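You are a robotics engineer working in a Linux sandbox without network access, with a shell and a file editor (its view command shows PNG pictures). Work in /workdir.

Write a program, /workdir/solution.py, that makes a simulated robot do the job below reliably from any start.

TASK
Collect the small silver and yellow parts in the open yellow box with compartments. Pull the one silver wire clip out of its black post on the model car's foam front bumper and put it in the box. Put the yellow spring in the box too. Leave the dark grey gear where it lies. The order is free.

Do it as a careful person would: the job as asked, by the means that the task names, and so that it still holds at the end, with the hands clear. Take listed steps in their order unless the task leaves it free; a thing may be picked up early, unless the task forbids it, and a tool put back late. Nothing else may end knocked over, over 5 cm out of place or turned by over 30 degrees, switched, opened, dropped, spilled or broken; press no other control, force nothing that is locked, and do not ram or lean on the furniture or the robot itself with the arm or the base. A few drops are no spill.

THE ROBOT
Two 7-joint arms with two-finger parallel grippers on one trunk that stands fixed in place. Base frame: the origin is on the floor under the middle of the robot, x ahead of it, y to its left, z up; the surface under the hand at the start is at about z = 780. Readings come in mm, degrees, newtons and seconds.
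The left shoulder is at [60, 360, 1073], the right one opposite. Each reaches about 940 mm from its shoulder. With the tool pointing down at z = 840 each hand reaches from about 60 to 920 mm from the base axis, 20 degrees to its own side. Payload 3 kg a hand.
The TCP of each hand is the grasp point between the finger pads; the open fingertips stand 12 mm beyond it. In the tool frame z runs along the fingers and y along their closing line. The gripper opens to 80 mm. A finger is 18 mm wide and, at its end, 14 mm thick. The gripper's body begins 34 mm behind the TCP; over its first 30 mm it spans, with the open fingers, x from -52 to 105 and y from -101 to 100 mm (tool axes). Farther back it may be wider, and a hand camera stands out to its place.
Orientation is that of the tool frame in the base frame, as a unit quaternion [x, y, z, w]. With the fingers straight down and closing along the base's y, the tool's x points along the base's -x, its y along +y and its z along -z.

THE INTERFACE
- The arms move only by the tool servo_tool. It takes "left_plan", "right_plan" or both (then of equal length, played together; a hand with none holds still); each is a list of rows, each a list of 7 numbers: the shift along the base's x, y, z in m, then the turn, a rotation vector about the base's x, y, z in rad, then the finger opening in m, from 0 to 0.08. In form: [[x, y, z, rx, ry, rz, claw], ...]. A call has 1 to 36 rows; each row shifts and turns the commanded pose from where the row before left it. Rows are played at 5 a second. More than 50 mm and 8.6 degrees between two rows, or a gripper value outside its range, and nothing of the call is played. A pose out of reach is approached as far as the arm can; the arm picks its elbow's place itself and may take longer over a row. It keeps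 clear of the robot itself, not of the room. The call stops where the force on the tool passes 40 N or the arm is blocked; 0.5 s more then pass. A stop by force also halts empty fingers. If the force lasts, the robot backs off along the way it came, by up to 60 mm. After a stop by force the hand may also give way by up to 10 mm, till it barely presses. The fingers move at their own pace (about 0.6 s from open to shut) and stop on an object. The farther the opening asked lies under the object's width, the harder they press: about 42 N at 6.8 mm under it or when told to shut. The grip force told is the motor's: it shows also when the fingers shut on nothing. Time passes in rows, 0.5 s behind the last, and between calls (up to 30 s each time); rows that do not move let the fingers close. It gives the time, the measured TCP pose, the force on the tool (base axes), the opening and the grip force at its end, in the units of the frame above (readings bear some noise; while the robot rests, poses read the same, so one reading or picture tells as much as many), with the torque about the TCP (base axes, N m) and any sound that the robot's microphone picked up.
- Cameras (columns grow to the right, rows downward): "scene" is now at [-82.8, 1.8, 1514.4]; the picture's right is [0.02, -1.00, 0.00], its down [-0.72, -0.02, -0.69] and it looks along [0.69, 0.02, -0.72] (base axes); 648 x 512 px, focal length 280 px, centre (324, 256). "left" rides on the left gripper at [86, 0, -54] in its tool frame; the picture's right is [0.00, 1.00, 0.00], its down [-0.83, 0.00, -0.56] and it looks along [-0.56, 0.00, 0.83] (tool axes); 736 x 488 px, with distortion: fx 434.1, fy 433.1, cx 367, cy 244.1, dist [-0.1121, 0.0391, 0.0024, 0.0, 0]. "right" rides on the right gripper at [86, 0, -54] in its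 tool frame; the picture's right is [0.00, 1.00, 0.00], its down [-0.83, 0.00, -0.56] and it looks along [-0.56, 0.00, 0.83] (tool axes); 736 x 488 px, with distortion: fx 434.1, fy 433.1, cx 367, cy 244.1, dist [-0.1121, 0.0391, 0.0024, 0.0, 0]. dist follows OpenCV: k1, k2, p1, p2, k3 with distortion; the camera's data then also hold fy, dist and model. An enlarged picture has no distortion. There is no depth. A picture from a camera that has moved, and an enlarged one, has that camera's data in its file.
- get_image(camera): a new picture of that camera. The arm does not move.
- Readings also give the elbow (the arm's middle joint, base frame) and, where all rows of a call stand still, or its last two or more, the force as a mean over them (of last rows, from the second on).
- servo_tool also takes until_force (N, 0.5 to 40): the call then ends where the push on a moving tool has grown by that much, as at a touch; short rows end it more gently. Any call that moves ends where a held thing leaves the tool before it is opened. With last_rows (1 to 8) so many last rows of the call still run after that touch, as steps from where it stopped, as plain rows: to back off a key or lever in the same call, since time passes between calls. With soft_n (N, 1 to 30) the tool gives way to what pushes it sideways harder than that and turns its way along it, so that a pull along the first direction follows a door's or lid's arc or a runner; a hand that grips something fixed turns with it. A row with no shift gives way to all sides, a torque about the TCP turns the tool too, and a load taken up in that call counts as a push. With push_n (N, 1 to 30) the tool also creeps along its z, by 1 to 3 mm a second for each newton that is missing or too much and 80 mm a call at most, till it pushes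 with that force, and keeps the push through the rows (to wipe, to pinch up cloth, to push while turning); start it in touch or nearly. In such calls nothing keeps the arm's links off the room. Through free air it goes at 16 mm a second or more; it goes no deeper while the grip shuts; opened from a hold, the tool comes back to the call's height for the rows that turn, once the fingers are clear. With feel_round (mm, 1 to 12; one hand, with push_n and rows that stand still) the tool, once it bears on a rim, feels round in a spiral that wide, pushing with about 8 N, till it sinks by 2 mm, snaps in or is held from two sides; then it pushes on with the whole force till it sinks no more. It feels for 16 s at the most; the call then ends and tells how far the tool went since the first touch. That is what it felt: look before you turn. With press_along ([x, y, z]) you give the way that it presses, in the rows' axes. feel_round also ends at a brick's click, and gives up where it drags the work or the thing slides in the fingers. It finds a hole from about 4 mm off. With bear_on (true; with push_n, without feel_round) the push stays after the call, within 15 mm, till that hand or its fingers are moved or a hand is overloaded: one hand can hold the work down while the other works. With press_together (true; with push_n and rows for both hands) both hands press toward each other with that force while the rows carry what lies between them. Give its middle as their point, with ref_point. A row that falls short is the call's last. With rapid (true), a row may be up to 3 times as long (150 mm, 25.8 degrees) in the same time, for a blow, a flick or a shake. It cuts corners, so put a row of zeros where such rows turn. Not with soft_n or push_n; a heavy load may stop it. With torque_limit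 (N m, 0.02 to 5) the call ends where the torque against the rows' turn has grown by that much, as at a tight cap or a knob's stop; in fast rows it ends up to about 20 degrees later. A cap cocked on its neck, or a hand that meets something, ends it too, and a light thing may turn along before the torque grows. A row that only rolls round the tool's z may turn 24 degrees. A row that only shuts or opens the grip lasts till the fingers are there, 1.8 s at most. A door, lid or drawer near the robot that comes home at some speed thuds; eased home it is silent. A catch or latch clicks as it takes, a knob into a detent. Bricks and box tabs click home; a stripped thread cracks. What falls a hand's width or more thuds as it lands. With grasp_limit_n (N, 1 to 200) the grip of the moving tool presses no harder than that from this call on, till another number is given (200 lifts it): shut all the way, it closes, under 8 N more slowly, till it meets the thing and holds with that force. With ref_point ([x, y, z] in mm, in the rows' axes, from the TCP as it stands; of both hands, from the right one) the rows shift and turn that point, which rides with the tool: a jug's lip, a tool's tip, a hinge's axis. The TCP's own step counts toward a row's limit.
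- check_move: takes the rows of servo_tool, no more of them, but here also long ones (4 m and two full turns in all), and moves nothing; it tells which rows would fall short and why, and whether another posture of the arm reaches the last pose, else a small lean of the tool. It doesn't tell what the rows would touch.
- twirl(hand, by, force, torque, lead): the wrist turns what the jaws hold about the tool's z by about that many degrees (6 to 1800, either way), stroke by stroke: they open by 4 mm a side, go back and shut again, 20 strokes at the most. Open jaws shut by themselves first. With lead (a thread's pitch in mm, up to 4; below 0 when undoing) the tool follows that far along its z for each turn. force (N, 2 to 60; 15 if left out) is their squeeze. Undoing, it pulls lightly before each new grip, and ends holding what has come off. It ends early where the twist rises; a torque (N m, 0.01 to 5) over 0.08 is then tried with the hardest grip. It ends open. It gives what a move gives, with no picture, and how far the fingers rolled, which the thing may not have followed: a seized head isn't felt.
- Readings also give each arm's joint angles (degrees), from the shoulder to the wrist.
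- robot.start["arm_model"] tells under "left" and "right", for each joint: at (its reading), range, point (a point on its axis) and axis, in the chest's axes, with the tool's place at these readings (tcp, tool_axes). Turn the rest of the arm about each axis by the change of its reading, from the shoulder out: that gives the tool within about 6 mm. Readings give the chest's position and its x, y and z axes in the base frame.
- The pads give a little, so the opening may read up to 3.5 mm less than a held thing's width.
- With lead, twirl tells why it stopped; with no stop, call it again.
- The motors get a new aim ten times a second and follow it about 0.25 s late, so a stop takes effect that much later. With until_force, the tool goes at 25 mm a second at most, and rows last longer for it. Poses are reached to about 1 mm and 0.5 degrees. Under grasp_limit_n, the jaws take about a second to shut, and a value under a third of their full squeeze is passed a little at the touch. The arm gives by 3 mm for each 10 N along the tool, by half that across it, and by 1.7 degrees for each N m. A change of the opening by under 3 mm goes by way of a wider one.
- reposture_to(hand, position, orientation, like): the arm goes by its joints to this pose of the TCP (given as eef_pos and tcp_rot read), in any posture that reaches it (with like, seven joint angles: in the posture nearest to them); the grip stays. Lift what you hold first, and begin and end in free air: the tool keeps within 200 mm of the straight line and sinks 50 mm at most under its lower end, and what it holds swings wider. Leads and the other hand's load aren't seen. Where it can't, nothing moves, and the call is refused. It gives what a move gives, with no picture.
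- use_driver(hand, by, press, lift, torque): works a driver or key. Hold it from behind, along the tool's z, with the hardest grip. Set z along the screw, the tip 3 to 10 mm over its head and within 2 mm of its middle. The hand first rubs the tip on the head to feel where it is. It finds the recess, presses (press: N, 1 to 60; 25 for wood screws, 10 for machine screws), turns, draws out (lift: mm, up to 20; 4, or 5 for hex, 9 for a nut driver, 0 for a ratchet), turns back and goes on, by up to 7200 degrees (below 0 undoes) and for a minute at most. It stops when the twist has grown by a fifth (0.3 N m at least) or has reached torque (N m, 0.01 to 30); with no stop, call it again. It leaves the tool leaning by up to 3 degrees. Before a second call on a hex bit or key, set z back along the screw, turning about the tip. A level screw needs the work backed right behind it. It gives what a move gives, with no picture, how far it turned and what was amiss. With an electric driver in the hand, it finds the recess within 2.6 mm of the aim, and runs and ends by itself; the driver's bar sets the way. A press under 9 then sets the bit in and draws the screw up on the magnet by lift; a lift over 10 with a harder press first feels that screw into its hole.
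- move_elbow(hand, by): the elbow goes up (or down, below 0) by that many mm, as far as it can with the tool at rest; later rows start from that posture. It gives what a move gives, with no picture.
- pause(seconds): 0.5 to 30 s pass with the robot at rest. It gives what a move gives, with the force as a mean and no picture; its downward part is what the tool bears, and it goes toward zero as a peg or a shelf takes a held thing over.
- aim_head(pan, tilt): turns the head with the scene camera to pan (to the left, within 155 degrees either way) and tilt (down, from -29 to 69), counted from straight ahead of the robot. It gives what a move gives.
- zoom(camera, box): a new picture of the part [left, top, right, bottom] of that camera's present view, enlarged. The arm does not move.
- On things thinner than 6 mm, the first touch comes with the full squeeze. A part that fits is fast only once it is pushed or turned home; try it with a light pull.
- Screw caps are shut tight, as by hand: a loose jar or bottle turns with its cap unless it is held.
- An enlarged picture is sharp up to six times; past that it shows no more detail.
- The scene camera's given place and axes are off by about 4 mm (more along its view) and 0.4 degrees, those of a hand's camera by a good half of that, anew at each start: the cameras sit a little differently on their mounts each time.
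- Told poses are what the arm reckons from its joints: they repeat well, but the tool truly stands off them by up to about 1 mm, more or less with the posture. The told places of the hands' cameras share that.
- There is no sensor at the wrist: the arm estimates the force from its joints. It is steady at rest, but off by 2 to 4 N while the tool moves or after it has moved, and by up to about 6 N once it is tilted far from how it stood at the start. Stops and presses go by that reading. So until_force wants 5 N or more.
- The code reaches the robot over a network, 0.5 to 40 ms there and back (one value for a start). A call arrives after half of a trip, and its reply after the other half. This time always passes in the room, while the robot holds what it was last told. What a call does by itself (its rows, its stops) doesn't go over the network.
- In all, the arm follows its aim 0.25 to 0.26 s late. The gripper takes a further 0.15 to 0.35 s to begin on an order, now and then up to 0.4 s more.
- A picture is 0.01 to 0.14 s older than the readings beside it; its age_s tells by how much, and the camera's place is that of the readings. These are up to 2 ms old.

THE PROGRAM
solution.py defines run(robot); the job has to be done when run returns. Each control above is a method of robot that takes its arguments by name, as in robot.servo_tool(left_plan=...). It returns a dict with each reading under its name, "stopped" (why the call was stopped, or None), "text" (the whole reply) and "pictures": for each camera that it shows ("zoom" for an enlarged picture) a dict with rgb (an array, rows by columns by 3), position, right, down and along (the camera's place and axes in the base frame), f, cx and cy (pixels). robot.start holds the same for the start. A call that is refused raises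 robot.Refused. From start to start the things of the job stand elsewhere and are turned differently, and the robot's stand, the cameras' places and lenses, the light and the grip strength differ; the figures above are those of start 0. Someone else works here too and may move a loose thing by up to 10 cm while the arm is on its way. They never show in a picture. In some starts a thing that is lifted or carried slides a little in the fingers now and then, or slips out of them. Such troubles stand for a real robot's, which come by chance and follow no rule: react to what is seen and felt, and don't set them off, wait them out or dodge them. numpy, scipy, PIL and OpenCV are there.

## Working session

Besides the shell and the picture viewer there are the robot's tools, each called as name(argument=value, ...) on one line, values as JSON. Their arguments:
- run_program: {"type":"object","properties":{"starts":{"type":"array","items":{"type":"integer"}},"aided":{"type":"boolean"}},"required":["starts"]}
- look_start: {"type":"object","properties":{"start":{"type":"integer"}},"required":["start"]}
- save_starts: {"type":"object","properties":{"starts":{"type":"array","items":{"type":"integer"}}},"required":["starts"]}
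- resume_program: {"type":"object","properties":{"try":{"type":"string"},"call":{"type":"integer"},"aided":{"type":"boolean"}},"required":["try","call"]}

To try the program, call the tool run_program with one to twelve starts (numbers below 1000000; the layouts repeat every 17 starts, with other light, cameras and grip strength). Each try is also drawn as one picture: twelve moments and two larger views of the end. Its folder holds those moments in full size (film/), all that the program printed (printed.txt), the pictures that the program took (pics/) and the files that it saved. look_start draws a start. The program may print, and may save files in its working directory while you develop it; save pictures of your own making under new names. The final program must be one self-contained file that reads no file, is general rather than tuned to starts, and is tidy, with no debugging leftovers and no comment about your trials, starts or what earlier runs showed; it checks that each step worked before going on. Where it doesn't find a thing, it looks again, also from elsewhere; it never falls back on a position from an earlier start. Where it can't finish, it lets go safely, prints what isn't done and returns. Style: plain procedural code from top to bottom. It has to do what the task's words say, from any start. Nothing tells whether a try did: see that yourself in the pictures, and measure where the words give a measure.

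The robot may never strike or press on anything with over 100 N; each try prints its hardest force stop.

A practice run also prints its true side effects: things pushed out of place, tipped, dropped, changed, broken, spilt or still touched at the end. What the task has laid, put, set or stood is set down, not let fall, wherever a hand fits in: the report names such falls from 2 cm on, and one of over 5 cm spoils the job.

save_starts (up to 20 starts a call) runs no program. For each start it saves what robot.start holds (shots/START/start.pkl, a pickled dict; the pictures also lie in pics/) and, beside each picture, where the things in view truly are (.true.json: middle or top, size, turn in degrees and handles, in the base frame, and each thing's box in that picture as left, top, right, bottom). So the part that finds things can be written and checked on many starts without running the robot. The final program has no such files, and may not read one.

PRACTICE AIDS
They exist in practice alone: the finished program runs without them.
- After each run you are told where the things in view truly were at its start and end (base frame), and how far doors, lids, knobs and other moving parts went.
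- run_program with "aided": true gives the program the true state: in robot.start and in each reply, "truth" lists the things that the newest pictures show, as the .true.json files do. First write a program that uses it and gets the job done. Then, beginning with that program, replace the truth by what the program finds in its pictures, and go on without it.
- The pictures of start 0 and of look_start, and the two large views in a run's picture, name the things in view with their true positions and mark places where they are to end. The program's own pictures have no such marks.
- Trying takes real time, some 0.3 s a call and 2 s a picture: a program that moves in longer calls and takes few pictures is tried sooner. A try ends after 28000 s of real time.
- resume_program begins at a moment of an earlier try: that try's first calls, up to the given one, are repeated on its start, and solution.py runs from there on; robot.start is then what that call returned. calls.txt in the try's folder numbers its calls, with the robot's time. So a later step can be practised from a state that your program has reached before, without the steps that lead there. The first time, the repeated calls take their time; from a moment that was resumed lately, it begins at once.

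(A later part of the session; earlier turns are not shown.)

```bash
cd /workdir && md5sum solution.py && ls && cat build.sh && cat src/p5_task.py
```

```text
cc789b5d7f1ef15ccb202986a1727f4b  solution.py
__pycache__
build.sh
cal_dev.py
dev.py
e_drag.py
e_drop.py
e_edge.py
e_geo.py
e_hand.py
e_rec.py
e_shape.py
e_sq.py
e_stick.py
e_stick2.py
e_unstick.py
e_wall.py
exp1.py
exp2.py
exp3.py
exp4.py
exp5.py
f.sh
lg.sh
lib0.py
lk.py
lying.py
m.py
mk.sh
mkset.py
mont.py
pics
runs
shim.py
shots
slide.py
solution.py
src
src_v1
src_v2
src_v3
src_v4
src_v5
src_v6
src_v7
st.py
start0
t1.py
t10.py
t11.py
t12.py
t13.py
t14.py
t15.py
t16.py
t17.py
t18.py
t19.py
t2.py
t20.py
t21.py
t22.py
t3.py
t4.py
t5.py
t6.py
t7.py
t8.py
t9.py
t_mat.py
t_mat2.py
tri.py
v
#!/bin/bash
cat src/p*.py > m.py
if [ "$1" = final ]; then cp m.py solution.py; else cat m.py shim.py > solution.py; fi
python3 -c "import m"


# ---------------------------------------------------------------- keeping clear

def off_rectangle(points, low, high):
    return np.linalg.norm(np.maximum(np.maximum(low - points, points - high), 0), axis=-1)


def off_box(points):
    if state["box"] is None:
        return np.full(np.shape(points)[:-1], np.inf)
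    return off_rectangle(in_own_axes(state["box"], points), -BOX_HALF, BOX_HALF)


def car_parts():
    """Points all over the car's convex parts: the bumper first, then the post, the near wheels and the chassis."""
    if state["car"] is None:
        return []
    ring = turned(np.arange(0, 360, 5)[:, None]).apply([1, 0, 0])
    curve = turned(np.arange(0, 181, 1.5)[:, None]).apply([1, 0, 0])
    bumper = [[146, 78, z] + curve * [148, 62, 0] for z in (-20, -12, -5)]
    bumper += [np.array([[x, y, -20] for x in range(20, 280, 10) for y in range(65, 110, 10)])]
    post = [[90, 83, z] + 16 * ring[::6] for z in range(10, 80, 8)]
    sections = [(-8, 20), (-8, 40), (-8, 55)] + [(x, 63) for x in range(-4, 55, 8)]
    wheel = np.vstack([[x, 0, 0] + radius * ring[:, ::-1] for x, radius in sections])
    sides = along_line(np.array([[290, 62, 0], [60, 62, 0], [35, -70, 0], [35, -400, 0]]), 70)
    chassis = [sides + z * UP for z in range(-30, 130, 12)]
    parts = [np.vstack(bumper), np.vstack(post), wheel, wheel - [0, WHEELBASE, 0], np.vstack(chassis)]
    return [state["car"]["hub"] + turned(state["car"]["yaw"]).apply(part) for part in parts]


def car_points():
    return np.vstack([np.empty((0, 3)), *car_parts()])


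def obstacles():
    """Points on the car and on the walls of the box, as far as these have been found."""
    parts = [car_points()]
    if state["box"] is not None:
        rim = along_line(BOX_HALF * [[1, 1], [1, -1], [-1, -1], [-1, 1], [1, 1]], 190)
        parts += [in_base(state["box"], rim, BOX_RIM - below) for below in (0, 12, 24)]
    return np.vstack(parts)


def off_mat(points):
    """How far points are outside the thin mat that the car stands on; below zero on it."""
    if state["car"] is None:
        return np.full(np.shape(points)[:-1], np.inf)
    flat = in_own_axes([*state["car"]["hub"][:2], state["car"]["yaw"]], points)
    return np.maximum(MAT_CORNERS[0] - flat, flat - MAT_CORNERS[1]).max(-1)


def ground_at(point):
    return MAT if off_mat(point) < 0 else BENCH


def off_points(point, points):
    return np.linalg.norm(points[:, :2] - point[:2], axis=1).min(initial=np.inf)


def clearance(points, position, yaw, pitch, opening):
    """How near to any of the points a hand so placed comes, its fingers at any opening up to the given one."""
    local = tool(yaw, pitch).inv().apply(points[np.abs(points - position).max(1) < 260] - position)
    local[:, 1] = np.abs(local[:, 1])
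    boxes = np.vstack([HAND_BOXES, FINGER_BOXES + [[0, 0, 0], [0, opening / 2, 0]]])
    return min(off_rectangle(local, low, high).min(initial=np.inf) for low, high in boxes)


def way_is_clear(points, start, end, yaw, pitch, opening):
    stations = np.linspace(start, end, int(np.linalg.norm(end - start) / 12) + 2)
    return all(clearance(points, station, yaw, pitch, opening) > 2 for station in stations)


def patch_of(x_from, x_to, half_width):
    """Points that cover a rectangle in the tool's x and y."""
    xs = np.linspace(x_from, x_to, int((x_to - x_from) / 3) + 2)
    ys = np.linspace(-half_width, half_width, int(half_width / 1.5) + 2)
    return np.array([[x, y, 0.0] for x in xs for y in ys])


def travel(hand, position, yaw, pitch=0.0, step=45.0):
    """Up, across and down to a pose: low over the open bench, high where the car is in the way."""
    way = np.linspace([*tool_pose(hand)[0], *tool_angles(hand)], [*position, yaw, pitch], 20)
    way[:, 2] = np.maximum(way[:, 2], CARRY_HEIGHT)
    points = obstacles()
    low = state["car"] is not None and all(clearance(points, at[:3], at[3], at[4], 80) > 15 for at in way)
    lowest = CARRY_HEIGHT if low else HIGH_OVER_CAR
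    if not rise(hand, lowest, step):
        return False
    if position[2] < lowest - 3 and not move(hand, np.r_[position[:2], lowest], yaw, pitch, step):
        return False
    return move(hand, position, yaw, pitch, step)


def ways_by_room(position, length, points):
    """Level shifts of a given length, first those that lead to room, well on the bench and well within reach."""
    def room(at):
        stretch = off_points(at, np.array(list(SHOULDER.values())))
        return min(off_points(at, points), off_box(at), at[0] - 300, ARM_REACH - stretch)

    def merit(way):
        uneven = np.abs(off_mat(position + way) - np.array([0, SEAM])).min() < 22
        return room(position + 0.3 * way) + room(position + way) - 60 * uneven

    return sorted(turned(np.arange(0, 360, 22.5)[:, None]).apply([length, 0, 0]), key=merit, reverse=True)


# ---------------------------------------------------------------- looking about

def search_scene(finder):
    """Ask a finder in the head camera's view of the bench, then in its views to either side."""
    park(state["working"])
    for pan, middle in ((0, 0), (25, 400), (-25, -400)):
        if state["pan"] != pan:
            aim_head(pan)
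        found = finder(look("scene", corners([530, middle, BENCH + 40], [290, 480, 40])))
        if found is not None:
            return found
    return None


def look_down(hand, target, half):
    """A picture of a place from as nearly above it as the arm can get."""
    yaw = bearing(hand, target)
    for pitch, slant in ((-28, 2), (-15, 8), (0, 22), (10, 40)):
        position = view_position(hand, target, yaw, pitch, 300, slant)
        position[2] = max(position[2], HIGH_OVER_CAR)
        if in_reach(hand, (position, yaw, pitch)):
            break
    travel(hand, position, yaw, pitch)
    return look(hand, corners(target + 15 * UP, [half, half, 15]))


def look_into_box(aside=0.0):
    """Find the box anew and look down into it, from above it or from aside. Gives the picture, or None."""
    for attempt in range(4):
        box = state["box"] if attempt == 0 and state["box"] is not None else search_scene(find_box)
        if box is None:
            continue
        hand = state["holder"] or take_hand(box)
        target = in_base(box, [aside, aside], BOX_FLOOR)
        picture = look_down(work_with(hand), target, 105 + abs(aside))
        seen = find_box(picture)
        if seen is not None and np.linalg.norm(seen[:2] - box[:2]) < 25:
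            state["box"], state["filled"] = seen, things_on_floor(picture, seen)
            return picture
    return None


def seen_in_box(shows):
    for aside in (0.0, 25.0):
        picture = look_into_box(aside)
        if picture is not None and shows(picture):
            return True
    return False


def search_bench(finder, near, places=()):
    """Look over the bench with a hand's camera, place by place outward from a point. Gives a pose, or None."""
    steps = np.arange(-480, 481, 160)
    grid = [np.array([x, y, BENCH]) for x in np.unique(np.clip(near[0] + steps, 330, 820)) for y in near[1] + steps]
    car = car_points()
    before_car = [place for place in grid if not (car[np.abs(car[:, 1] - place[1]) < 10, 0] < place[0] - 60).any()]
    round_box = in_base(state["box"], (BOX_HALF + 40) * [[1, 0], [0, 1], [-1, 0], [0, -1]], BENCH)
    places = [place for place in (*places, *before_car, *round_box) if abs(place[1]) < 600]
    best = None
    for place in sorted(places, key=lambda place: np.linalg.norm(place[:2] - near[:2]))[:22]:
        pose = finder(look_down(take_hand(place), place, 110), place, 100)
        if pose is not None and (best is None or pose["match"] > best["match"]):
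            best = pose
            if best["match"] > SURE:
                break
    return best


# ---------------------------------------------------------------- setting a part down in the box

FLOOR_GRID = np.stack(np.meshgrid(np.arange(-80, 80.1, 0.5), np.arange(-64, 64.1, 0.5), indexing="ij"), -1)


def wall_room(points):
    """How far points in the box's axes are from its walls and dividers."""
    room = (BOX_HALF - 5.5 - np.abs(points)).min(-1)
    for low, high in DIVIDERS:
        room = np.minimum(room, off_rectangle(points, low, high) - 1)
    return room


def floor_in_view(picture, box):
    """Which points of the box's floor no wall hides."""
    eye = in_own_axes(box, picture["position"])
    pixels = project(picture, in_base(box, FLOOR_GRID, BOX_FLOOR))
    seen = sample(np.ones(picture["rgb"].shape[:2]), pixels) > 0.99
    for height in np.arange(0, BOX_RIM - BOX_FLOOR + 0.6, 2.0):
        points = FLOOR_GRID + (eye - FLOOR_GRID) * height / (picture["position"][2] - BOX_FLOOR)
        seen &= wall_room(points) > 0.8
    return seen


def things_on_floor(picture, box):
    """Where the floor of the box shows anything but its own yellow."""
    pixels = project(picture, in_base(box, FLOOR_GRID, BOX_FLOOR + 2))
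    seen = floor_in_view(picture, box)
    odd = np.zeros_like(seen)
    for image, step in ((yellowness(picture), 0.13), (log_brightness(picture, 0.8), 0.22)):
        floor = sample(image, pixels).astype(np.float32)
        floor[~seen] = ndimage.maximum_filter(np.where(seen, floor, -9), 17)[~seen]
        odd |= cv2.morphologyEx(floor, cv2.MORPH_BLACKHAT, disc(9)) > step
    things = np.zeros_like(seen)
    for patch in patches(odd & seen & (wall_room(FLOOR_GRID) > 3)):
        things[patch[:, 1], patch[:, 0]] = len(patch) >= 16
    return things


def plan_spot(hand, load):
    """The lowest release for which load and fingers have room in the box, as (position, yaw), or None."""
    box = state["box"]
    car = car_points()
    walls = wall_room(FLOOR_GRID)
    things = 0.5 * ndimage.distance_transform_edt(~state["filled"])
    spots = FLOOR_GRID[::3, ::3][walls[::3, ::3] > 8]
    half = load["release"] / 2 + 14
    overhang = np.maximum(box[0] - 30 - in_base(box, spots, 0)[:, 0], 0)    # the box may jut out over the edge

    def room(field, points, turn):
        cells = (spots[:, None] + tool(turn).apply(points)[:, :2] - FLOOR_GRID[0, 0]) / 0.5
        return ndimage.map_coordinates(field, [cells[..., 0], cells[..., 1]], order=1, cval=-9).min(1)

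    for fall, margin in ((0, 3), (7, 2.5), (13, 2), (25, 1)):
        tips = load["tips"] + fall
        depth = BOX_RIM - BOX_FLOOR - tips
        options = []
        for turn in (0, 90, 180, 270):
            clear, free = room(walls, load["outline"], turn), room(things, load["outline"], turn)
            if depth > -2:
                clear = np.minimum(clear, room(walls, patch_of(-10, 10, half + 0.75 * max(depth - 18, 0)), turn))
            if tips < 8:
                free = np.minimum(free, room(things, patch_of(-9, 9, half), turn))
            merit = np.minimum(clear, 8) + np.minimum(free, 8) / 2 - overhang / 10
            merit[(clear < margin) | ((free < margin) & (fall == 0))] = -np.inf
            position = in_base(box, spots[merit.argmax()], BOX_FLOOR + tips + FINGERTIP)
            yaw = reachable_yaw(hand, position, box[2] + turn)
            twist = abs(yaw - bearing(hand, position) + 30 * SIDE[hand])
            if np.isfinite(merit.max()) and twist < 125 and clearance(car, position, yaw, 0, 80) > 10:
                options.append((merit.max() - twist / 60, position, yaw))
        for _, position, yaw in sorted(options, key=lambda option: -option[0]):
            if in_reach(hand, (np.r_[position[:2], CARRY_HEIGHT], yaw, 0), (position, yaw, 0)):
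                return position, yaw
    return None


def let_go(hand, opening):
    set_fingers(hand, opening)
    rise(hand, CARRY_HEIGHT, 15)


def set_aside(hand, load):
    """Set what the hand holds down on a free part of the bench, within reach of both hands."""
    middle = np.array([440.0, 0.0, BENCH])
    points = np.vstack([obstacles(), other_things(look_down(hand, middle, 160), middle)])
    place = middle + ways_by_room(middle, 70 if off_box(middle) > 30 else 150, points)[0]
    yaw = bearing(hand, place)
    if travel(hand, place + (load["tips"] + FINGERTIP + 35) * UP, yaw):
        move(hand, place + (load["tips"] + FINGERTIP) * UP, yaw, step=4, until_force=6)
    let_go(hand, load["release"])


def lower_into_box(hand, load):
    """Carry the load to a free place in the box and open the fingers there. Tells whether it did."""
    plan = plan_spot(hand, load)
    if plan is None or not travel(hand, np.r_[plan[0][:2], CARRY_HEIGHT], plan[1], step=35):
        return False
    (position, yaw), box = plan, state["box"]
    seen = find_box(look(hand, corners([*box[:2], BOX_RIM], [110, 110, 15])), box)
    if seen is None or np.abs(seen - box).max() > 5 or not holds(hand, load):
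        return False
    position = in_base((box + seen) / 2, in_own_axes(box, position), position[2])
    if move(hand, position + 36 * UP, yaw, step=20):
        move(hand, position, yaw, step=4, until_force=6)
    if holds(hand, load) and tool_pose(hand)[0][2] < position[2] + 12:
        let_go(hand, load["release"])
        return True
    rise(hand, CARRY_HEIGHT, 15)
    return False


def put_in_box(hand, load):
    """Tells whether the part was let go in the box; if not, it has slipped out or is set aside for another go."""
    state["holder"], lowered = hand, False
    for attempt in range(4):
        state["last_seen"] = tool_pose(hand)[0]
        if not holds(hand, load) or (attempt > 0 and look_into_box() is None):
            break
        lowered = lower_into_box(hand, load)
    if holds(hand, load):
        set_aside(hand, load)
    elif state["opening"][hand] == 0:
        set_fingers(hand, load["release"])
    state["holder"] = None
    return lowered


# ---------------------------------------------------------------- picking a part up from the bench

def mat_overlap(middle, yaw, opening):
    """How far open fingers reach into a small margin round the mat."""
    feet = in_base([*middle[:2], yaw], corners([0, 0, 0], [9, opening / 2 + 14, 0])[:, :2], MAT)
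    return np.clip(2 - off_mat(feet).min(), 0, 6)


def possible_grasps(hand, part, pose):
    """The ways to get a part between the pads, the best first. Only a square one is fit to carry it by."""
    standing = pose["yaw"] is None
    axis = bearing(hand, pose["at"]) if standing else pose["yaw"]
< truncated lines 393-400 >
....cos(np.radians(turn)), np.sin(np.radians(turn))])
        extent = part["catch"][1] if standing else np.dot(part["catch"], [cos, sin])
        opening = np.dot(part["size"], [sin, cos]) + spare + 2 * abs(aside)
        if opening > 80 or abs(ahead) > extent / 2 - (2 if pitch else -2):
            continue
        yaw = reachable_yaw(hand, pose["at"], axis + turn)
        square = sin < 0.01 and pitch == aside == 0 and abs(ahead) <= 8
        along = ahead + (pose["high_at"] if pitch else part["grip_at"]) * np.cos(np.radians(turn))
        middle = in_base([*pose["at"][:2], yaw], [along, aside], pose["at"][2] + tips)
        cost = abs(yaw - bearing(hand, pose["at"])) + 10 * abs(ahead) + 8 * abs(aside) + 5 * abs(pitch) - 5 * spare
        cost += 400 * (not square) + 200 * sin + 300 * state["tried"].count((turn, pitch))
        cost += 300 * mat_overlap(middle, yaw, opening) if beside_mat else 0
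        grasps.append((cost, turn, yaw, pitch, middle, opening, square))
    for _, turn, yaw, pitch, middle, opening, square in sorted(grasps, key=lambda grasp: grasp[0]):
        lowest = tool(yaw, pitch).apply([8 * np.sign(pitch), 0, FINGERTIP])
        yield {"position": middle - lowest, "yaw": yaw, "pitch": pitch, "opening": opening, "square": square,
               "kind": (turn, pitch), "tips": tips}


def plan_grasp(hand, part, pose, others):
    """The best grasp for which the hand has room, with its ways in and out, or None."""
    points = np.vstack([obstacles(), others])
    points = points[np.abs(points - pose["at"]).max(1) < 330]
    ways = ways_by_room(pose["at"], 80, points)[:7]
    out_of_reach = []
    for grasp in possible_grasps(hand, part, pose):
        position, posture = grasp["position"], (grasp["yaw"], grasp["pitch"], grasp["opening"])
        if out_of_reach.count(grasp["kind"]) > 2 or clearance(points, position, *posture) <= 2:
            continue
        way_out = next((way for way in ways if way_is_clear(points, position, position + way, *posture)), None)
        if way_out is None and not grasp["square"]:
            continue
        slide_in = not grasp["square"] and grasp["tips"] == 0
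        for lead in [np.zeros(3)] + ([way_out + 9 * UP] if slide_in else []):
            foot, top = position + lead, np.r_[(position + lead)[:2], HIGH_OVER_CAR]
            if not way_is_clear(points, foot, top, *posture) or not way_is_clear(points, foot, position, *posture):
                continue
            if in_reach(hand, *[(at, *posture[:2]) for at in (top, foot, position)]):
                return {**grasp, "lead": lead, "way_out": way_out}
            out_of_reach.append(grasp["kind"])
    return None


def nudge_box(hand, point):
    """Slide the box a little away from a point that is too close to its wall for the fingers."""
    box = state["box"]
    local = in_own_axes(box, point)
    axis = np.argmax(np.abs(local) - BOX_HALF)
    outward = np.sign(local) * np.eye(2)[axis]
    start, end = (in_base(box, outward * (BOX_HALF + by), BENCH + 16 + FINGERTIP) for by in (22, -11))
    ahead = bearing(hand, start)
    yaw = ahead + (box[2] + 90 * axis - ahead + 90) % 180 - 90
    if clearance(car_points(), start, yaw, 0, 20) < 10:
        return
    state["nudges"] += 1
    set_fingers(hand, 20)
    if travel(hand, start + 40 * UP, yaw) and move(hand, start, yaw, step=4, until_force=5):
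        move(hand, end, yaw, step=3, until_force=8)
        move(hand, start, yaw, step=10)
    rise(hand, CARRY_HEIGHT, 15)
    look_into_box()


def come_over(hand, part, pose, finder):
    """Bring the open fingers over a part, looking again at each stage. Gives its pose and the grasp, or None."""
    others = other_things(look_down(hand, pose["at"], 110), pose["at"])
    grasp = plan_grasp(hand, part, pose, others)
    if grasp is None and off_box(pose["at"]) < 25 and state["nudges"] < 2:
        nudge_box(hand, pose["at"])
    for height in (150, 80, 80):
        if grasp is None or not grasp["square"]:
            break
        before = grasp
        set_fingers(hand, grasp["opening"] + 6)
        if not travel(hand, np.r_[grasp["position"][:2], pose["at"][2] + height], grasp["yaw"]):
            return None
        picture = look(hand, corners(pose["at"] + 20 * UP, [height * 0.6, height * 0.6, 25]))
        pose = finder(picture, pose["at"], height * 0.4)
        grasp = pose and plan_grasp(hand, part, pose, others)
        if (height < 100 and grasp and np.linalg.norm(grasp["position"] - before["position"]) < 6
                and abs(grasp["yaw"] - before["yaw"]) < 20):
            break
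    return grasp and (pose, grasp)


def close_on(hand, part, grasp):
    """Feel the way down to a grasp and shut the fingers there, unless they meet something on the way."""
    position, lead, angles = grasp["position"], grasp["lead"], (grasp["yaw"], grasp["pitch"])
    set_fingers(hand, grasp["opening"])
    above = position + lead + max(50 - grasp["tips"], 20) * UP
    near = np.linalg.norm((tool_pose(hand)[0] - above)[:2]) < 15 and grasp["square"]
    if not (move(hand, above, *angles, step=15) if near else travel(hand, above, *angles)):
        return
    if lead.any() and not all(move(hand, at, *angles, 4, until_force=6) for at in (position + lead, position + 9 * UP)):
        return
    if move(hand, position + 4 * UP, *angles, 4, until_force=5):
        move(hand, position - 4 * UP * (grasp["tips"] == 0), *angles, 1, until_force=5)
    if tool_pose(hand)[0][2] < position[2] + 5:
        set_fingers(hand, 0, grasp_limit_n=part["squeeze"])


def still_there(hand, pose, finder):
    seen = finder(look(hand, corners(pose["at"], [50, 50, 5])), pose["at"], 30)
    return seen is not None and seen["match"] > SURE


def pick_up(hand, part, pose, finder):
    """Lift a part, or else move it to where there is room for that. Gives the hand's load, or None."""
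    state["last_seen"] = pose["at"]
    found = come_over(hand, part, pose, finder)
    if found is None:
        return None
    pose, grasp = found
    state["tried"].append(grasp["kind"])
    close_on(hand, part, grasp)
    if grasp["square"] and holds(hand, part):
        rise(hand, max(CARRY_HEIGHT, pose["at"][2] + 60), 20)
        if holds(hand, part) and (gap(hand) > 2 or not still_there(hand, pose, finder)):
            state["tried"].clear()
            length, width = part["size"]
            middle = tool(grasp["yaw"]).inv().apply(pose["at"] - grasp["position"])[0]
            extent = width if pose["yaw"] is None else length
            return {"outline": patch_of(middle - extent / 2, middle + extent / 2, width / 2), "held": part["held"],
                    "tips": max(grasp["tips"], 2), "release": width + (12 if pose["yaw"] is None else 6)}
    elif not grasp["square"] and (state["opening"][hand] == 0 or grasp["lead"].any()):
        end = grasp["position"] + grasp["way_out"]
        for at in (tool_pose(hand)[0] + 4 * UP, end + 4 * UP, end + (ground_at(end) - pose["at"][2] + 2) * UP):
            move(hand, at, grasp["yaw"], grasp["pitch"], 5, until_force=7)
        state["last_seen"] = (state["last_seen"] + end) / 2
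    let_go(hand, min(max(gap(hand) + 10, 20), 80))
    return None


# ---------------------------------------------------------------- the clip

def locate_clip(hand):
    """Find the clip on its post from several sides. Gives the middle of its loop, or None."""
    car = state["car"]
    yaw, axes = car["yaw"], turned(car["yaw"])
    view = view_position(hand, car["hub"] + axes.apply([0, 30, 0]), yaw, CLIP_PITCH, 280, 50)
    if not travel(hand, view, yaw, CLIP_PITCH):
        return None
    hub = fit_wheel(look(hand, corners(car["hub"], [30, 90, 80])), car["hub"], yaw, 40)
    if hub is None:
        return None
    car["hub"] = hub
    guess = hub + axes.apply(LOOP_FROM_HUB - [6, 0, 0])
    grasp = guess - tool(yaw, CLIP_PITCH).apply(CLIP_GRIP)
    set_fingers(hand, 24)
    pictures = []
    for offset in ([-15, -60, 75], [-15, 60, 75], [-6, 0, 36]):
        if not move(hand, grasp + axes.apply(offset), yaw, CLIP_PITCH) and state["now"]["stopped"]:
            return None
        pictures.append(look(hand, corners(guess, [18, 12, 10])))
    return fit_loop(pictures, guess, yaw, (13, 7, 5))


def pull_clip(hand, loop):
    """Pinch the loop from both sides and draw the clip out along its leg. Tells whether it came out."""
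    yaw = state["car"]["yaw"]
    axes, grip = turned(yaw), tool(yaw, CLIP_PITCH)
    grasp = loop - grip.apply(CLIP_GRIP)
    back = grip.apply([0, 0, -32])
    going = move(hand, grasp + back, yaw, CLIP_PITCH) and move(hand, grasp, yaw, CLIP_PITCH, 5, until_force=8)
    if going:
        set_fingers(hand, 0, grasp_limit_n=LOOP["squeeze"])
    at_rest = push(hand)
    for _ in range(4):
        if going and gap(hand) < 6.5:   # the loop has rolled flat between the pads
            set_fingers(hand, 0, grasp_limit_n=40)
        going = going and holds(hand, LOOP) and shift(hand, axes.apply([-8.5, 0, 0]), 3)
        going = going and np.linalg.norm(push(hand) - at_rest) < 6
    if going and holds(hand, LOOP):
        for by, step in (([-55, 105, 5], 20), ([-110, 0, -45], 30)):
            going = going and shift(hand, axes.apply(by), step)
        return True
    set_fingers(hand, 20)
    shift(hand, 2 * back, 10)
    return False


def clip_from_post():
    """Take the clip off the car. Gives the left hand's load, or None."""
    hand = work_with("left")
    for attempt in range(4):
        if attempt > 0:
            state["car"] = search_scene(find_car) or state["car"]
        loop = locate_clip(work_with(hand))
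        if loop is not None and pull_clip(hand, loop):
            return {"outline": patch_of(-31, 0, 6), "held": LOOP["held"], "tips": 2, "release": 15}
        if loop is None and attempt > 0:
            break
    return None


def clip_from_finger(holder, load):
    """Pull the clip off with the other hand, if it has stayed wedged in a pad. Gives that hand's load, or None."""
    hand = OTHER[work_with(holder)]
    side = 1 if load["outline"][:, 0].mean() > 0 else -1    # where it sticks out, along the tool's x
    yaw = 60.0 * SIDE[holder]
    facing = (yaw, -45.0) if side > 0 else (yaw - 180 * SIDE[holder], 45.0)
    place = np.array([440.0, 0.0, BENCH + 160])
    grasp = place + tool(*facing).apply([23 * side, 0, 10])
    clear = grasp + tool(yaw, 45).apply([0, 0, -50])
    set_fingers(holder, 10)
    set_fingers(hand, 36)
    if travel(holder, place, *facing) and travel(hand, clear, yaw, 45):
        for _ in range(10):             # a pull that slides off still draws it out a little
            if move(hand, grasp, yaw, 45, 5, until_force=5):
                set_fingers(hand, 0, grasp_limit_n=200)
            caught = holds(hand, LOOP)
            move(hand, clear, yaw, 45, 3)
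            if holds(hand, LOOP):
                work_with(hand)
                return {"outline": patch_of(-6, 6, 6), "held": LOOP["held"], "tips": 20, "release": 15}
            set_fingers(hand, 36)
            if not caught:
                break
            state["last_seen"] = place
    park(hand)
    park(holder)
    return None


def collect_clip():
    if state["car"] is None:
        return False
    state["last_seen"], state["tried"], doubts = state["car"]["hub"] + [0, 100, 0], [], 0
    hand, load = "left", clip_from_post()
    for _ in range(12):
        if load is not None:
            lowered = put_in_box(hand, load)
            if seen_in_box(lambda picture: clip_in_box(picture, LIKELY if lowered else SURE)):
                return True
            load = clip_from_finger(hand, load) if lowered else None
            if load is not None:
                hand = OTHER[hand]
                continue
        bumper = np.r_[(state["car"]["hub"] + turned(state["car"]["yaw"]).apply([50, 90, 0]))[:2], BUMPER_TOP]
        pose = search_bench(clip_on_bench, state["last_seen"], [bumper])
        if pose is None or pose["match"] < LIKELY:
            doubts += 1
            if seen_in_box(lambda picture: clip_in_box(picture, LIKELY)):
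                return True
        if doubts > 3:
            break
        if pose is None or (pose["match"] < LIKELY and doubts == 2):
            hand, load = "left", clip_from_post()
        else:
            hand = take_hand(pose["at"], state["box"])
            load = pick_up(hand, CLIP, pose, clip_on_bench)
    return False


# ---------------------------------------------------------------- the spring

def spring_from_head(picture):
    box, state["box"] = state["box"], find_box(picture)
    if state["box"] is None:
        state["box"] = box
    found = None
    for _, pose in springs_outside_box(picture)[:5]:
        if found is None:
            found = spring_on_bench(look("scene", corners([*pose[:2], BENCH + 20], 40)), pose, 25)
    if np.linalg.norm(state["box"][:2] - box[:2]) < 25:
        state["box"] = box
    return found


def collect_spring():
    near, searches, state["tried"] = state["box"], 0, []
    for _ in range(10):
        pose = search_scene(spring_from_head)
        if pose is None:
            if seen_in_box(spring_in_box):
                return True
            searches += 1
            pose = search_bench(spring_on_bench, near) if searches < 3 else None
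        if pose is not None:
            hand = take_hand(pose["at"], state["box"])
            load = pick_up(hand, SPRING, pose, spring_on_bench)
            if load is not None:
                put_in_box(hand, load)
            near = state["last_seen"]
        elif searches >= 3:
            break
    return False


# ---------------------------------------------------------------- the job

def get_ready(robot):
    state.update(robot=robot, now=robot.start, mount={}, mount_error={}, yaw={}, opening={},
                 car=None, box=None, pan=None, working=None, holder=None, nudges=0)
    for hand in SIDE:
        state["yaw"][hand], state["opening"][hand] = 0.0, 80.0
        calibrated = calibrate(hand, robot.start["pictures"][hand])
        park(hand)
        if not calibrated:
            calibrate(hand, robot.get_image(camera=hand)["pictures"][hand])


def withdraw():
    """Set down what a hand still holds and take the hands clear of the work."""
    for hand in SIDE:
        if state["opening"][hand] == 0:
            set_aside(work_with(hand), {"tips": 2, "release": min(gap(hand) + 10, 80)})
    park(state["working"])


def run(robot):
    to_do = {"wire clip": collect_clip, "yellow spring": collect_spring}
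    try:
        get_ready(robot)
        state["car"] = search_scene(find_car)
        if look_into_box() is None:
            print("The parts box was not found.")
        else:
            to_do = {name: collect for name, collect in to_do.items() if not collect()}
    except robot.Refused as refusal:
        print("The robot refused a call:", refusal)
    withdraw()
    for name in to_do:
        print(f"Not done: the {name} was not seen in the box.")
```

```bash
cd /workdir && cat src/p1_head.py src/p2_motion.py src/p3_camera.py
```

```text
"""Put the body clip of the model car and the yellow spring into the parts box.

Lengths are in mm and angles in degrees, in the base frame unless a comment says otherwise.
"""
from itertools import product

import cv2
import numpy as np
from scipy import ndimage, optimize
from scipy.spatial.transform import Rotation

BENCH = 780.0
UP = np.array([0.0, 0.0, 1.0])
SIDE, OTHER = {"left": 1, "right": -1}, {"left": "right", "right": "left"}
SHOULDER = {"left": np.array([60.0, 360.0, 1073.0]), "right": np.array([60.0, -360.0, 1073.0])}
ARM_REACH = 800.0                       # from the shoulder, level, with the fingers down on the bench
FINGERTIP = 12.0                        # beyond the TCP

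# One half of a hand as boxes (low corner, high corner) in tool axes; a finger's y counts from its pad.
HAND_BOXES = np.array([[[-20, 0, -108], [20, 101, -34]], [[-52, 0, -84], [-28, 17, -44]],
                       [[20, 0, -98], [75, 8, -68]], [[75, 0, -84], [104, 17, -49]],
                       [[-46, 0, -200], [46, 100, -106]]])
FINGER_BOXES = np.array([[[-9, 0, -6], [9, 14, 12]], [[-11, 0, -20], [11, 22, -6]], [[-12, 0, -34], [12, 26, -20]]])

# The car, in its own axes from its near front hub: x across it away from the robot, y to its front.
WHEEL_HEIGHT = BENCH + 100.0            # hub of a car that is on its stand
WHEELBASE = 330.0
MAT, BUMPER_TOP = BENCH + 3.0, BENCH + 102.0
MAT_CORNERS = np.array([[-95.0, -600.0], [400.0, 310.0]])
SEAM = 60.0                             # from the mat's edge to the gap between the two bench tops
LOOP_FROM_HUB = np.array([76.5, 83.0, 32.5])
# One side of the clip's loop, from its tip to its neck, counted from the loop's middle.
HALF_LOOP = np.array([[-5.6, 0.0, -1.8], [-4.2, 1.9, -1.35], [-2.2, 3.45, -0.7], [0.0, 4.3, 0.0],
                      [2.2, 3.95, 0.7], [4.0, 2.9, 1.3], [6.0, 1.5, 1.9]])
# The whole clip, from the end of its wavy leg round the loop to the end of its straight leg.
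CLIP_WIRE = np.array([[13.6, -3.8, -0.7], [9.8, -2.3, -0.1], [4.0, -4.0, 0.7], [-2.5, -1.2, 1.6], [-9.0, -4.1, 0.0],
                      [-12.3, -2.6, -0.9], [-14.4, -0.2, -1.4], [-12.3, 2.3, -0.9], [-8.7, 4.2, 0.0],
                      [-2.2, 1.6, 1.6], [-1.2, 0.7, 1.4], [15.5, 0.2, -1.4]])
# Where it shows no wire: inside its loop and beyond its ends.
CLIP_BLANKS = np.array([[-8.5, 0, 0]] + [[x, y, -1] for x in (-19, 20) for y in (-3, -1.5, 0, 1.5)])
# The two ways it can lie: roll, tilt, and where along it the wire then stands high enough for a tilted pad.
CLIP_RESTS = ((0, 0, -3), (180, -12, 9))
SURE, LIKELY = 0.65, 0.55               # matches of shapes: one that leaves no doubt, one that bears out a belief

# The box, in its own axes: x along its length.
BOX_HALF = np.array([80.0, 63.7])
BOX_FLOOR, BOX_RIM = BENCH + 3.5, BENCH + 31.0
DIVIDERS = np.array([[[-80, -1], [80, -1]], [[-47, -64], [-47, -1]], [[0, -64], [0, -1]],
                     [[-27.5, -1], [-27.5, 64]], [[25, -1], [25, 64]]])

SPRING_RADIUS, SPRING_LENGTH = 11.0, 45.0

CLIP_PITCH = 12.0                       # the fingertips lean in under the pad on the post
CLIP_GRIP = np.array([-5.0, 0.0, 6.5])  # the loop's middle, in tool axes
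CARRY_HEIGHT, HIGH_OVER_CAR = BENCH + 95.0, BENCH + 210.0

# For each part: its length and width, those of the piece that the pads can catch, where along it they go, how far
# over the ground the fingertips take it when it lies, the squeeze in N, and the openings that show that it is held.
# A lying clip is taken gently by the ends of its legs, which are flat but too thin to show in the opening.
CLIP = {"size": (31, 9), "catch": (12, 8), "grip_at": 12, "tips": 0, "squeeze": 5, "held": (-1, 13)}
SPRING = {"size": (45, 22), "catch": (45, 22), "grip_at": 0, "tips": 6, "squeeze": 15, "held": (15, 27)}
LOOP = {"squeeze": 10, "held": (0.5, 13)}

state = {}


# ---------------------------------------------------------------- moving

def turned(yaw):
    return Rotation.from_euler("z", yaw, degrees=True)


def tool(yaw, pitch=0.0):
    """Fingers down, their tips leaning ahead by pitch, and the whole turned by yaw."""
    return turned(yaw) * Rotation.from_euler("y", 180.0 - pitch, degrees=True)


def tool_pose(hand):
    now = state["now"]
    return np.array(now[hand + "_eef_pos"], float), Rotation.from_quat(now[hand + "_tcp_rot"])


def tool_angles(hand):
    """The present yaw, counted on from the last one asked for, and the pitch."""
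    rotation = tool_pose(hand)[1]
    across = rotation.apply([0, 1, 0])
    yaw = np.degrees(np.arctan2(-across[0], across[1]))
    yaw += 360 * np.round((state["yaw"][hand] - yaw) / 360)
    fingers = (turned(-yaw) * rotation).apply([0, 0, 1])
    return yaw, np.degrees(np.arctan2(fingers[0], -fingers[2]))


def bearing(hand, point):
    """The direction from the shoulder to a point: the yaw at which the wrist is least twisted."""
    way = np.asarray(point[:2]) - SHOULDER[hand][:2]
    return np.degrees(np.arctan2(way[1], way[0]))


def reachable_yaw(hand, point, yaw):
    """The same direction as a yaw, counted so that it lies in the wrist's range."""
    middle = bearing(hand, point) - 45 * SIDE[hand]
    return middle + (yaw - middle + 180) % 360 - 180


def plan_rows(hand, goals, step, turn_step, eased):
    """Rows that lead the tool through goals, each a (position, yaw, pitch)."""
    position, rotation = tool_pose(hand)
    before = np.r_[position, tool_angles(hand)]
    rows = []
    for goal in goals:
        after = np.r_[goal[0], goal[1], goal[2]]
        change = after - before
        count = max(np.linalg.norm(change[:3]) / step, np.linalg.norm(change[3:]) / turn_step)
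        shares = np.linspace(0, 1, int(count * (1.5 if eased else 1)) + 2)[1:]
        for share in shares * shares * (3 - 2 * shares) if eased else shares:
            at = before + share * change
            aim = tool(at[3], at[4])
            turn = (aim * rotation.inv()).as_rotvec()
            rows.append([*((at[:3] - position) / 1000), *turn, state["opening"][hand] / 1000])
            position, rotation = at[:3], aim
        before = after
    return [[float(value) for value in row] for row in rows]


def in_reach(hand, *goals):
    rows = plan_rows(hand, goals, 80.0, 20.0, False)
    try:
        return "fall short" not in state["robot"].check_move(**{hand + "_plan": rows})["text"]
    except state["robot"].Refused:
        return False


def move(hand, position, yaw, pitch=0.0, step=45.0, **options):
    """Go straight to a pose, by at most step a row. Tells whether the tool got there."""
    rows = plan_rows(hand, [(position, yaw, pitch)], step, 7.5, "until_force" not in options)
    for first in range(0, len(rows), 36):
        state["now"] = state["robot"].servo_tool(**{hand + "_plan": rows[first:first + 36]}, **options)
        state["yaw"][hand] += np.degrees(sum(row[5] for row in rows[first:first + 36]))
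        if state["now"]["stopped"]:
            break
    state["yaw"][hand] = tool_angles(hand)[0]
    return not state["now"]["stopped"] and np.linalg.norm(tool_pose(hand)[0] - position) < 4


def shift(hand, by, step=45.0, **options):
    return move(hand, tool_pose(hand)[0] + by, *tool_angles(hand), step, **options)


def set_fingers(hand, opening, **options):
    state["opening"][hand] = opening
    rows = [[0, 0, 0, 0, 0, 0, opening / 1000]] * 5
    state["now"] = state["robot"].servo_tool(**{hand + "_plan": rows}, **options)


def rise(hand, height, step=45.0):
    below = height - tool_pose(hand)[0][2]
    return below < 3 or shift(hand, below * UP, step)


def gap(hand):
    return state["now"][hand + "_width"]


def push(hand):
    return np.array(state["now"][hand + "_wrist_force"], float)


def holds(hand, part):
    slipped = "left the tool" in (state["now"]["stopped"] or "")
    return state["opening"][hand] == 0 and part["held"][0] < gap(hand) < part["held"][1] and not slipped


def park(hand):
    """Lift the hand clear of the work and take it out to its own side."""
    if hand is not None and rise(hand, HIGH_OVER_CAR):
        move(hand, np.array([380.0, 560.0 * SIDE[hand], BENCH + 300]), 0.0)
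    state["working"] = None


def take_hand(*places):
    """The hand to work at these places with: the one at work if it reaches them easily, else the nearer."""
    far = {hand: max(np.linalg.norm(SHOULDER[hand][:2] - place[:2]) for place in places) for hand in SIDE}
    hand = state["working"] if far.get(state["working"], np.inf) < 730 else min(far, key=far.get)
    return work_with(hand)


def work_with(hand):
    if state["working"] != hand:
        park(state["working"])
    state["working"] = hand
    return hand


# ---------------------------------------------------------------- cameras

def project(camera, points):
    offset = np.asarray(points, float) - camera["position"]
    depth = np.maximum(offset @ camera["along"], 1.0)
    x, y = offset @ camera["right"] / depth, offset @ camera["down"] / depth
    if "dist" in camera:
        k1, k2, p1, p2, k3 = camera["dist"]
        r = x * x + y * y
        gain = 1 + r * (k1 + r * (k2 + r * k3))
        x, y = (x * gain + 2 * p1 * x * y + p2 * (r + 2 * x * x),
                y * gain + 2 * p2 * x * y + p1 * (r + 2 * y * y))
    return np.stack([camera["cx"] + camera["f"] * x, camera["cy"] + camera.get("fy", camera["f"]) * y], -1)


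def on_level(picture, pixels, height):
    """Where the rays of an enlarged picture's pixels meet a level plane."""
    pixels = np.asarray(pixels, float)
    rays = (picture["along"] + (pixels[..., :1] - picture["cx"]) / picture["f"] * picture["right"]
            + (pixels[..., 1:] - picture["cy"]) / picture["f"] * picture["down"])
    return picture["position"] + rays * (height - picture["position"][2]) / np.minimum(rays[..., 2:], -0.01)


def pixels_per_mm(picture, point):
    return picture["f"] / max((np.asarray(point) - picture["position"]) @ picture["along"], 1.0)


def sample(image, pixels, outside=0.0):
    return ndimage.map_coordinates(image, [pixels[..., 1], pixels[..., 0]], order=1, cval=outside)


def scale_at_middle(picture, height):
    return pixels_per_mm(picture, on_level(picture, np.array(picture["rgb"].shape[1::-1]) / 2, height))


def log_brightness(picture, blur):
    return np.log(cv2.GaussianBlur(picture["rgb"].astype(np.float32).mean(2), (0, 0), blur) + 10)


def from_above(picture, middle, reach, fine):
    """A level square round a point, at fine cells a mm: where each cell lies, and its colour."""
    axis = np.arange(-reach, reach + 0.01, 1 / fine)
    places = middle + np.stack(np.meshgrid(axis, axis, [0], indexing="ij"), -1)[:, :, 0]
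    blur = max(0.6 * pixels_per_mm(picture, middle) / fine, 0.3)
    rgb = cv2.GaussianBlur(picture["rgb"].astype(np.float32), (0, 0), blur)
    pixels = project(picture, places).astype(np.float32)
    return places, cv2.remap(rgb, pixels, None, cv2.INTER_LINEAR, borderMode=cv2.BORDER_REPLICATE)


def grid_search(score, start, stages):
    """Maximise a score of many candidates at once, over ever finer grids of (reach, step)."""
    best = np.asarray(start, float)
    for reach, step in stages:
        axes = [np.arange(-r, r + step / 2, step) for r in np.broadcast_to(reach, best.shape)]
        candidates = best + np.stack(np.meshgrid(*axes, indexing="ij"), -1).reshape(-1, len(best))
        scores = np.concatenate([score(part) for part in np.array_split(candidates, len(candidates) // 8000 + 1)])
        best = candidates[scores.argmax()]
    return best, scores.max()


def moved_camera(camera, rotation, offset):
    axes = {name: rotation.apply(camera[name]) for name in ("right", "down", "along")}
    return {**camera, **axes, "position": rotation.apply(camera["position"]) + offset}


def calibrate(hand, picture):
    """Find how a hand's camera truly sits, from the edges between the black pads and the white fingers."""
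    position, rotation = tool_pose(hand)
    mount = moved_camera(picture, rotation.inv(), -rotation.inv().apply(position))
    half = state["now"][hand + "_width"] / 2
    edges = []                          # a point on an edge and a step to its white side, in tool axes
    for side in (-1, 1):
        edges += [((8.8, side * (half + 9.55), z), (0, side * 0.3, 0)) for z in np.linspace(-5.1, 8, 14)]
        edges += [((8.8, side * (half + y), -5.7), (0, 0, -0.3)) for y in np.linspace(8.65, 9.25, 4)]
        edges += [((x, side * (half + 8.35), -5.7), (0, side * 0.3, 0)) for x in np.linspace(7.8, -6, 14)]
    points, steps = np.array(edges).transpose(1, 0, 2)
    light = log_brightness(picture, 0.7)

    def contrast(errors):
        at = points - errors[:, None]
        return (sample(light, project(mount, at + steps), 4) - sample(light, project(mount, at - steps), 4)).mean(1)

    error, score = grid_search(contrast, np.zeros(3), [((8, 6, 9), 0.5), (1.0, 0.1)])
    state["mount"][hand] = mount
    state["mount_error"][hand] = error if score > 0.3 else np.zeros(3)
    return score > 0.3


def corners(centre, half):
    signs = np.array([[x, y, z] for x in (-1, 1) for y in (-1, 1) for z in (-1, 1)])
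    return np.asarray(centre) + signs * np.asarray(half)


def look(name, points):
    """An enlarged picture that takes in the points, as far as the camera sees them."""
    if name == "scene":
        camera, error = state["scene"], np.zeros(3)
    else:
        state["now"] = state["robot"].pause(seconds=0.5)
        position, rotation = tool_pose(name)
        error = rotation.apply(state["mount_error"][name])
        camera = moved_camera(state["mount"][name], rotation, position + error)
    whole = np.array(camera["rgb"].shape[1::-1])
    pixels = np.clip(project(camera, points), 0, whole)
    size = whole * np.clip((np.ptp(pixels, axis=0) / whole).max(), 1 / 6, 1)
    corner = np.clip((pixels.min(0) + pixels.max(0) - size) / 2, 0, whole - size)
    box = [int(value) for value in (*corner, *(corner + size))]
    picture = state["robot"].zoom(camera=name, box=box)["pictures"]["zoom"]
    return {**picture, "position": picture["position"] + error, "camera": name}


def view_position(hand, target, yaw, pitch, distance, slant):
    """Where the TCP stands for its camera to see a target from a distance, slant degrees off plumb."""
    ray = tool(yaw, slant).apply([0, 0, 1])
    return np.asarray(target) - distance * ray - tool(yaw, pitch).apply(state["mount"][hand]["position"])


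def aim_head(pan):
    state["now"] = state["robot"].aim_head(pan=pan, tilt=48)
    state["scene"] = state["robot"].get_image(camera="scene")["pictures"]["scene"]
    state["pan"] = pan
```

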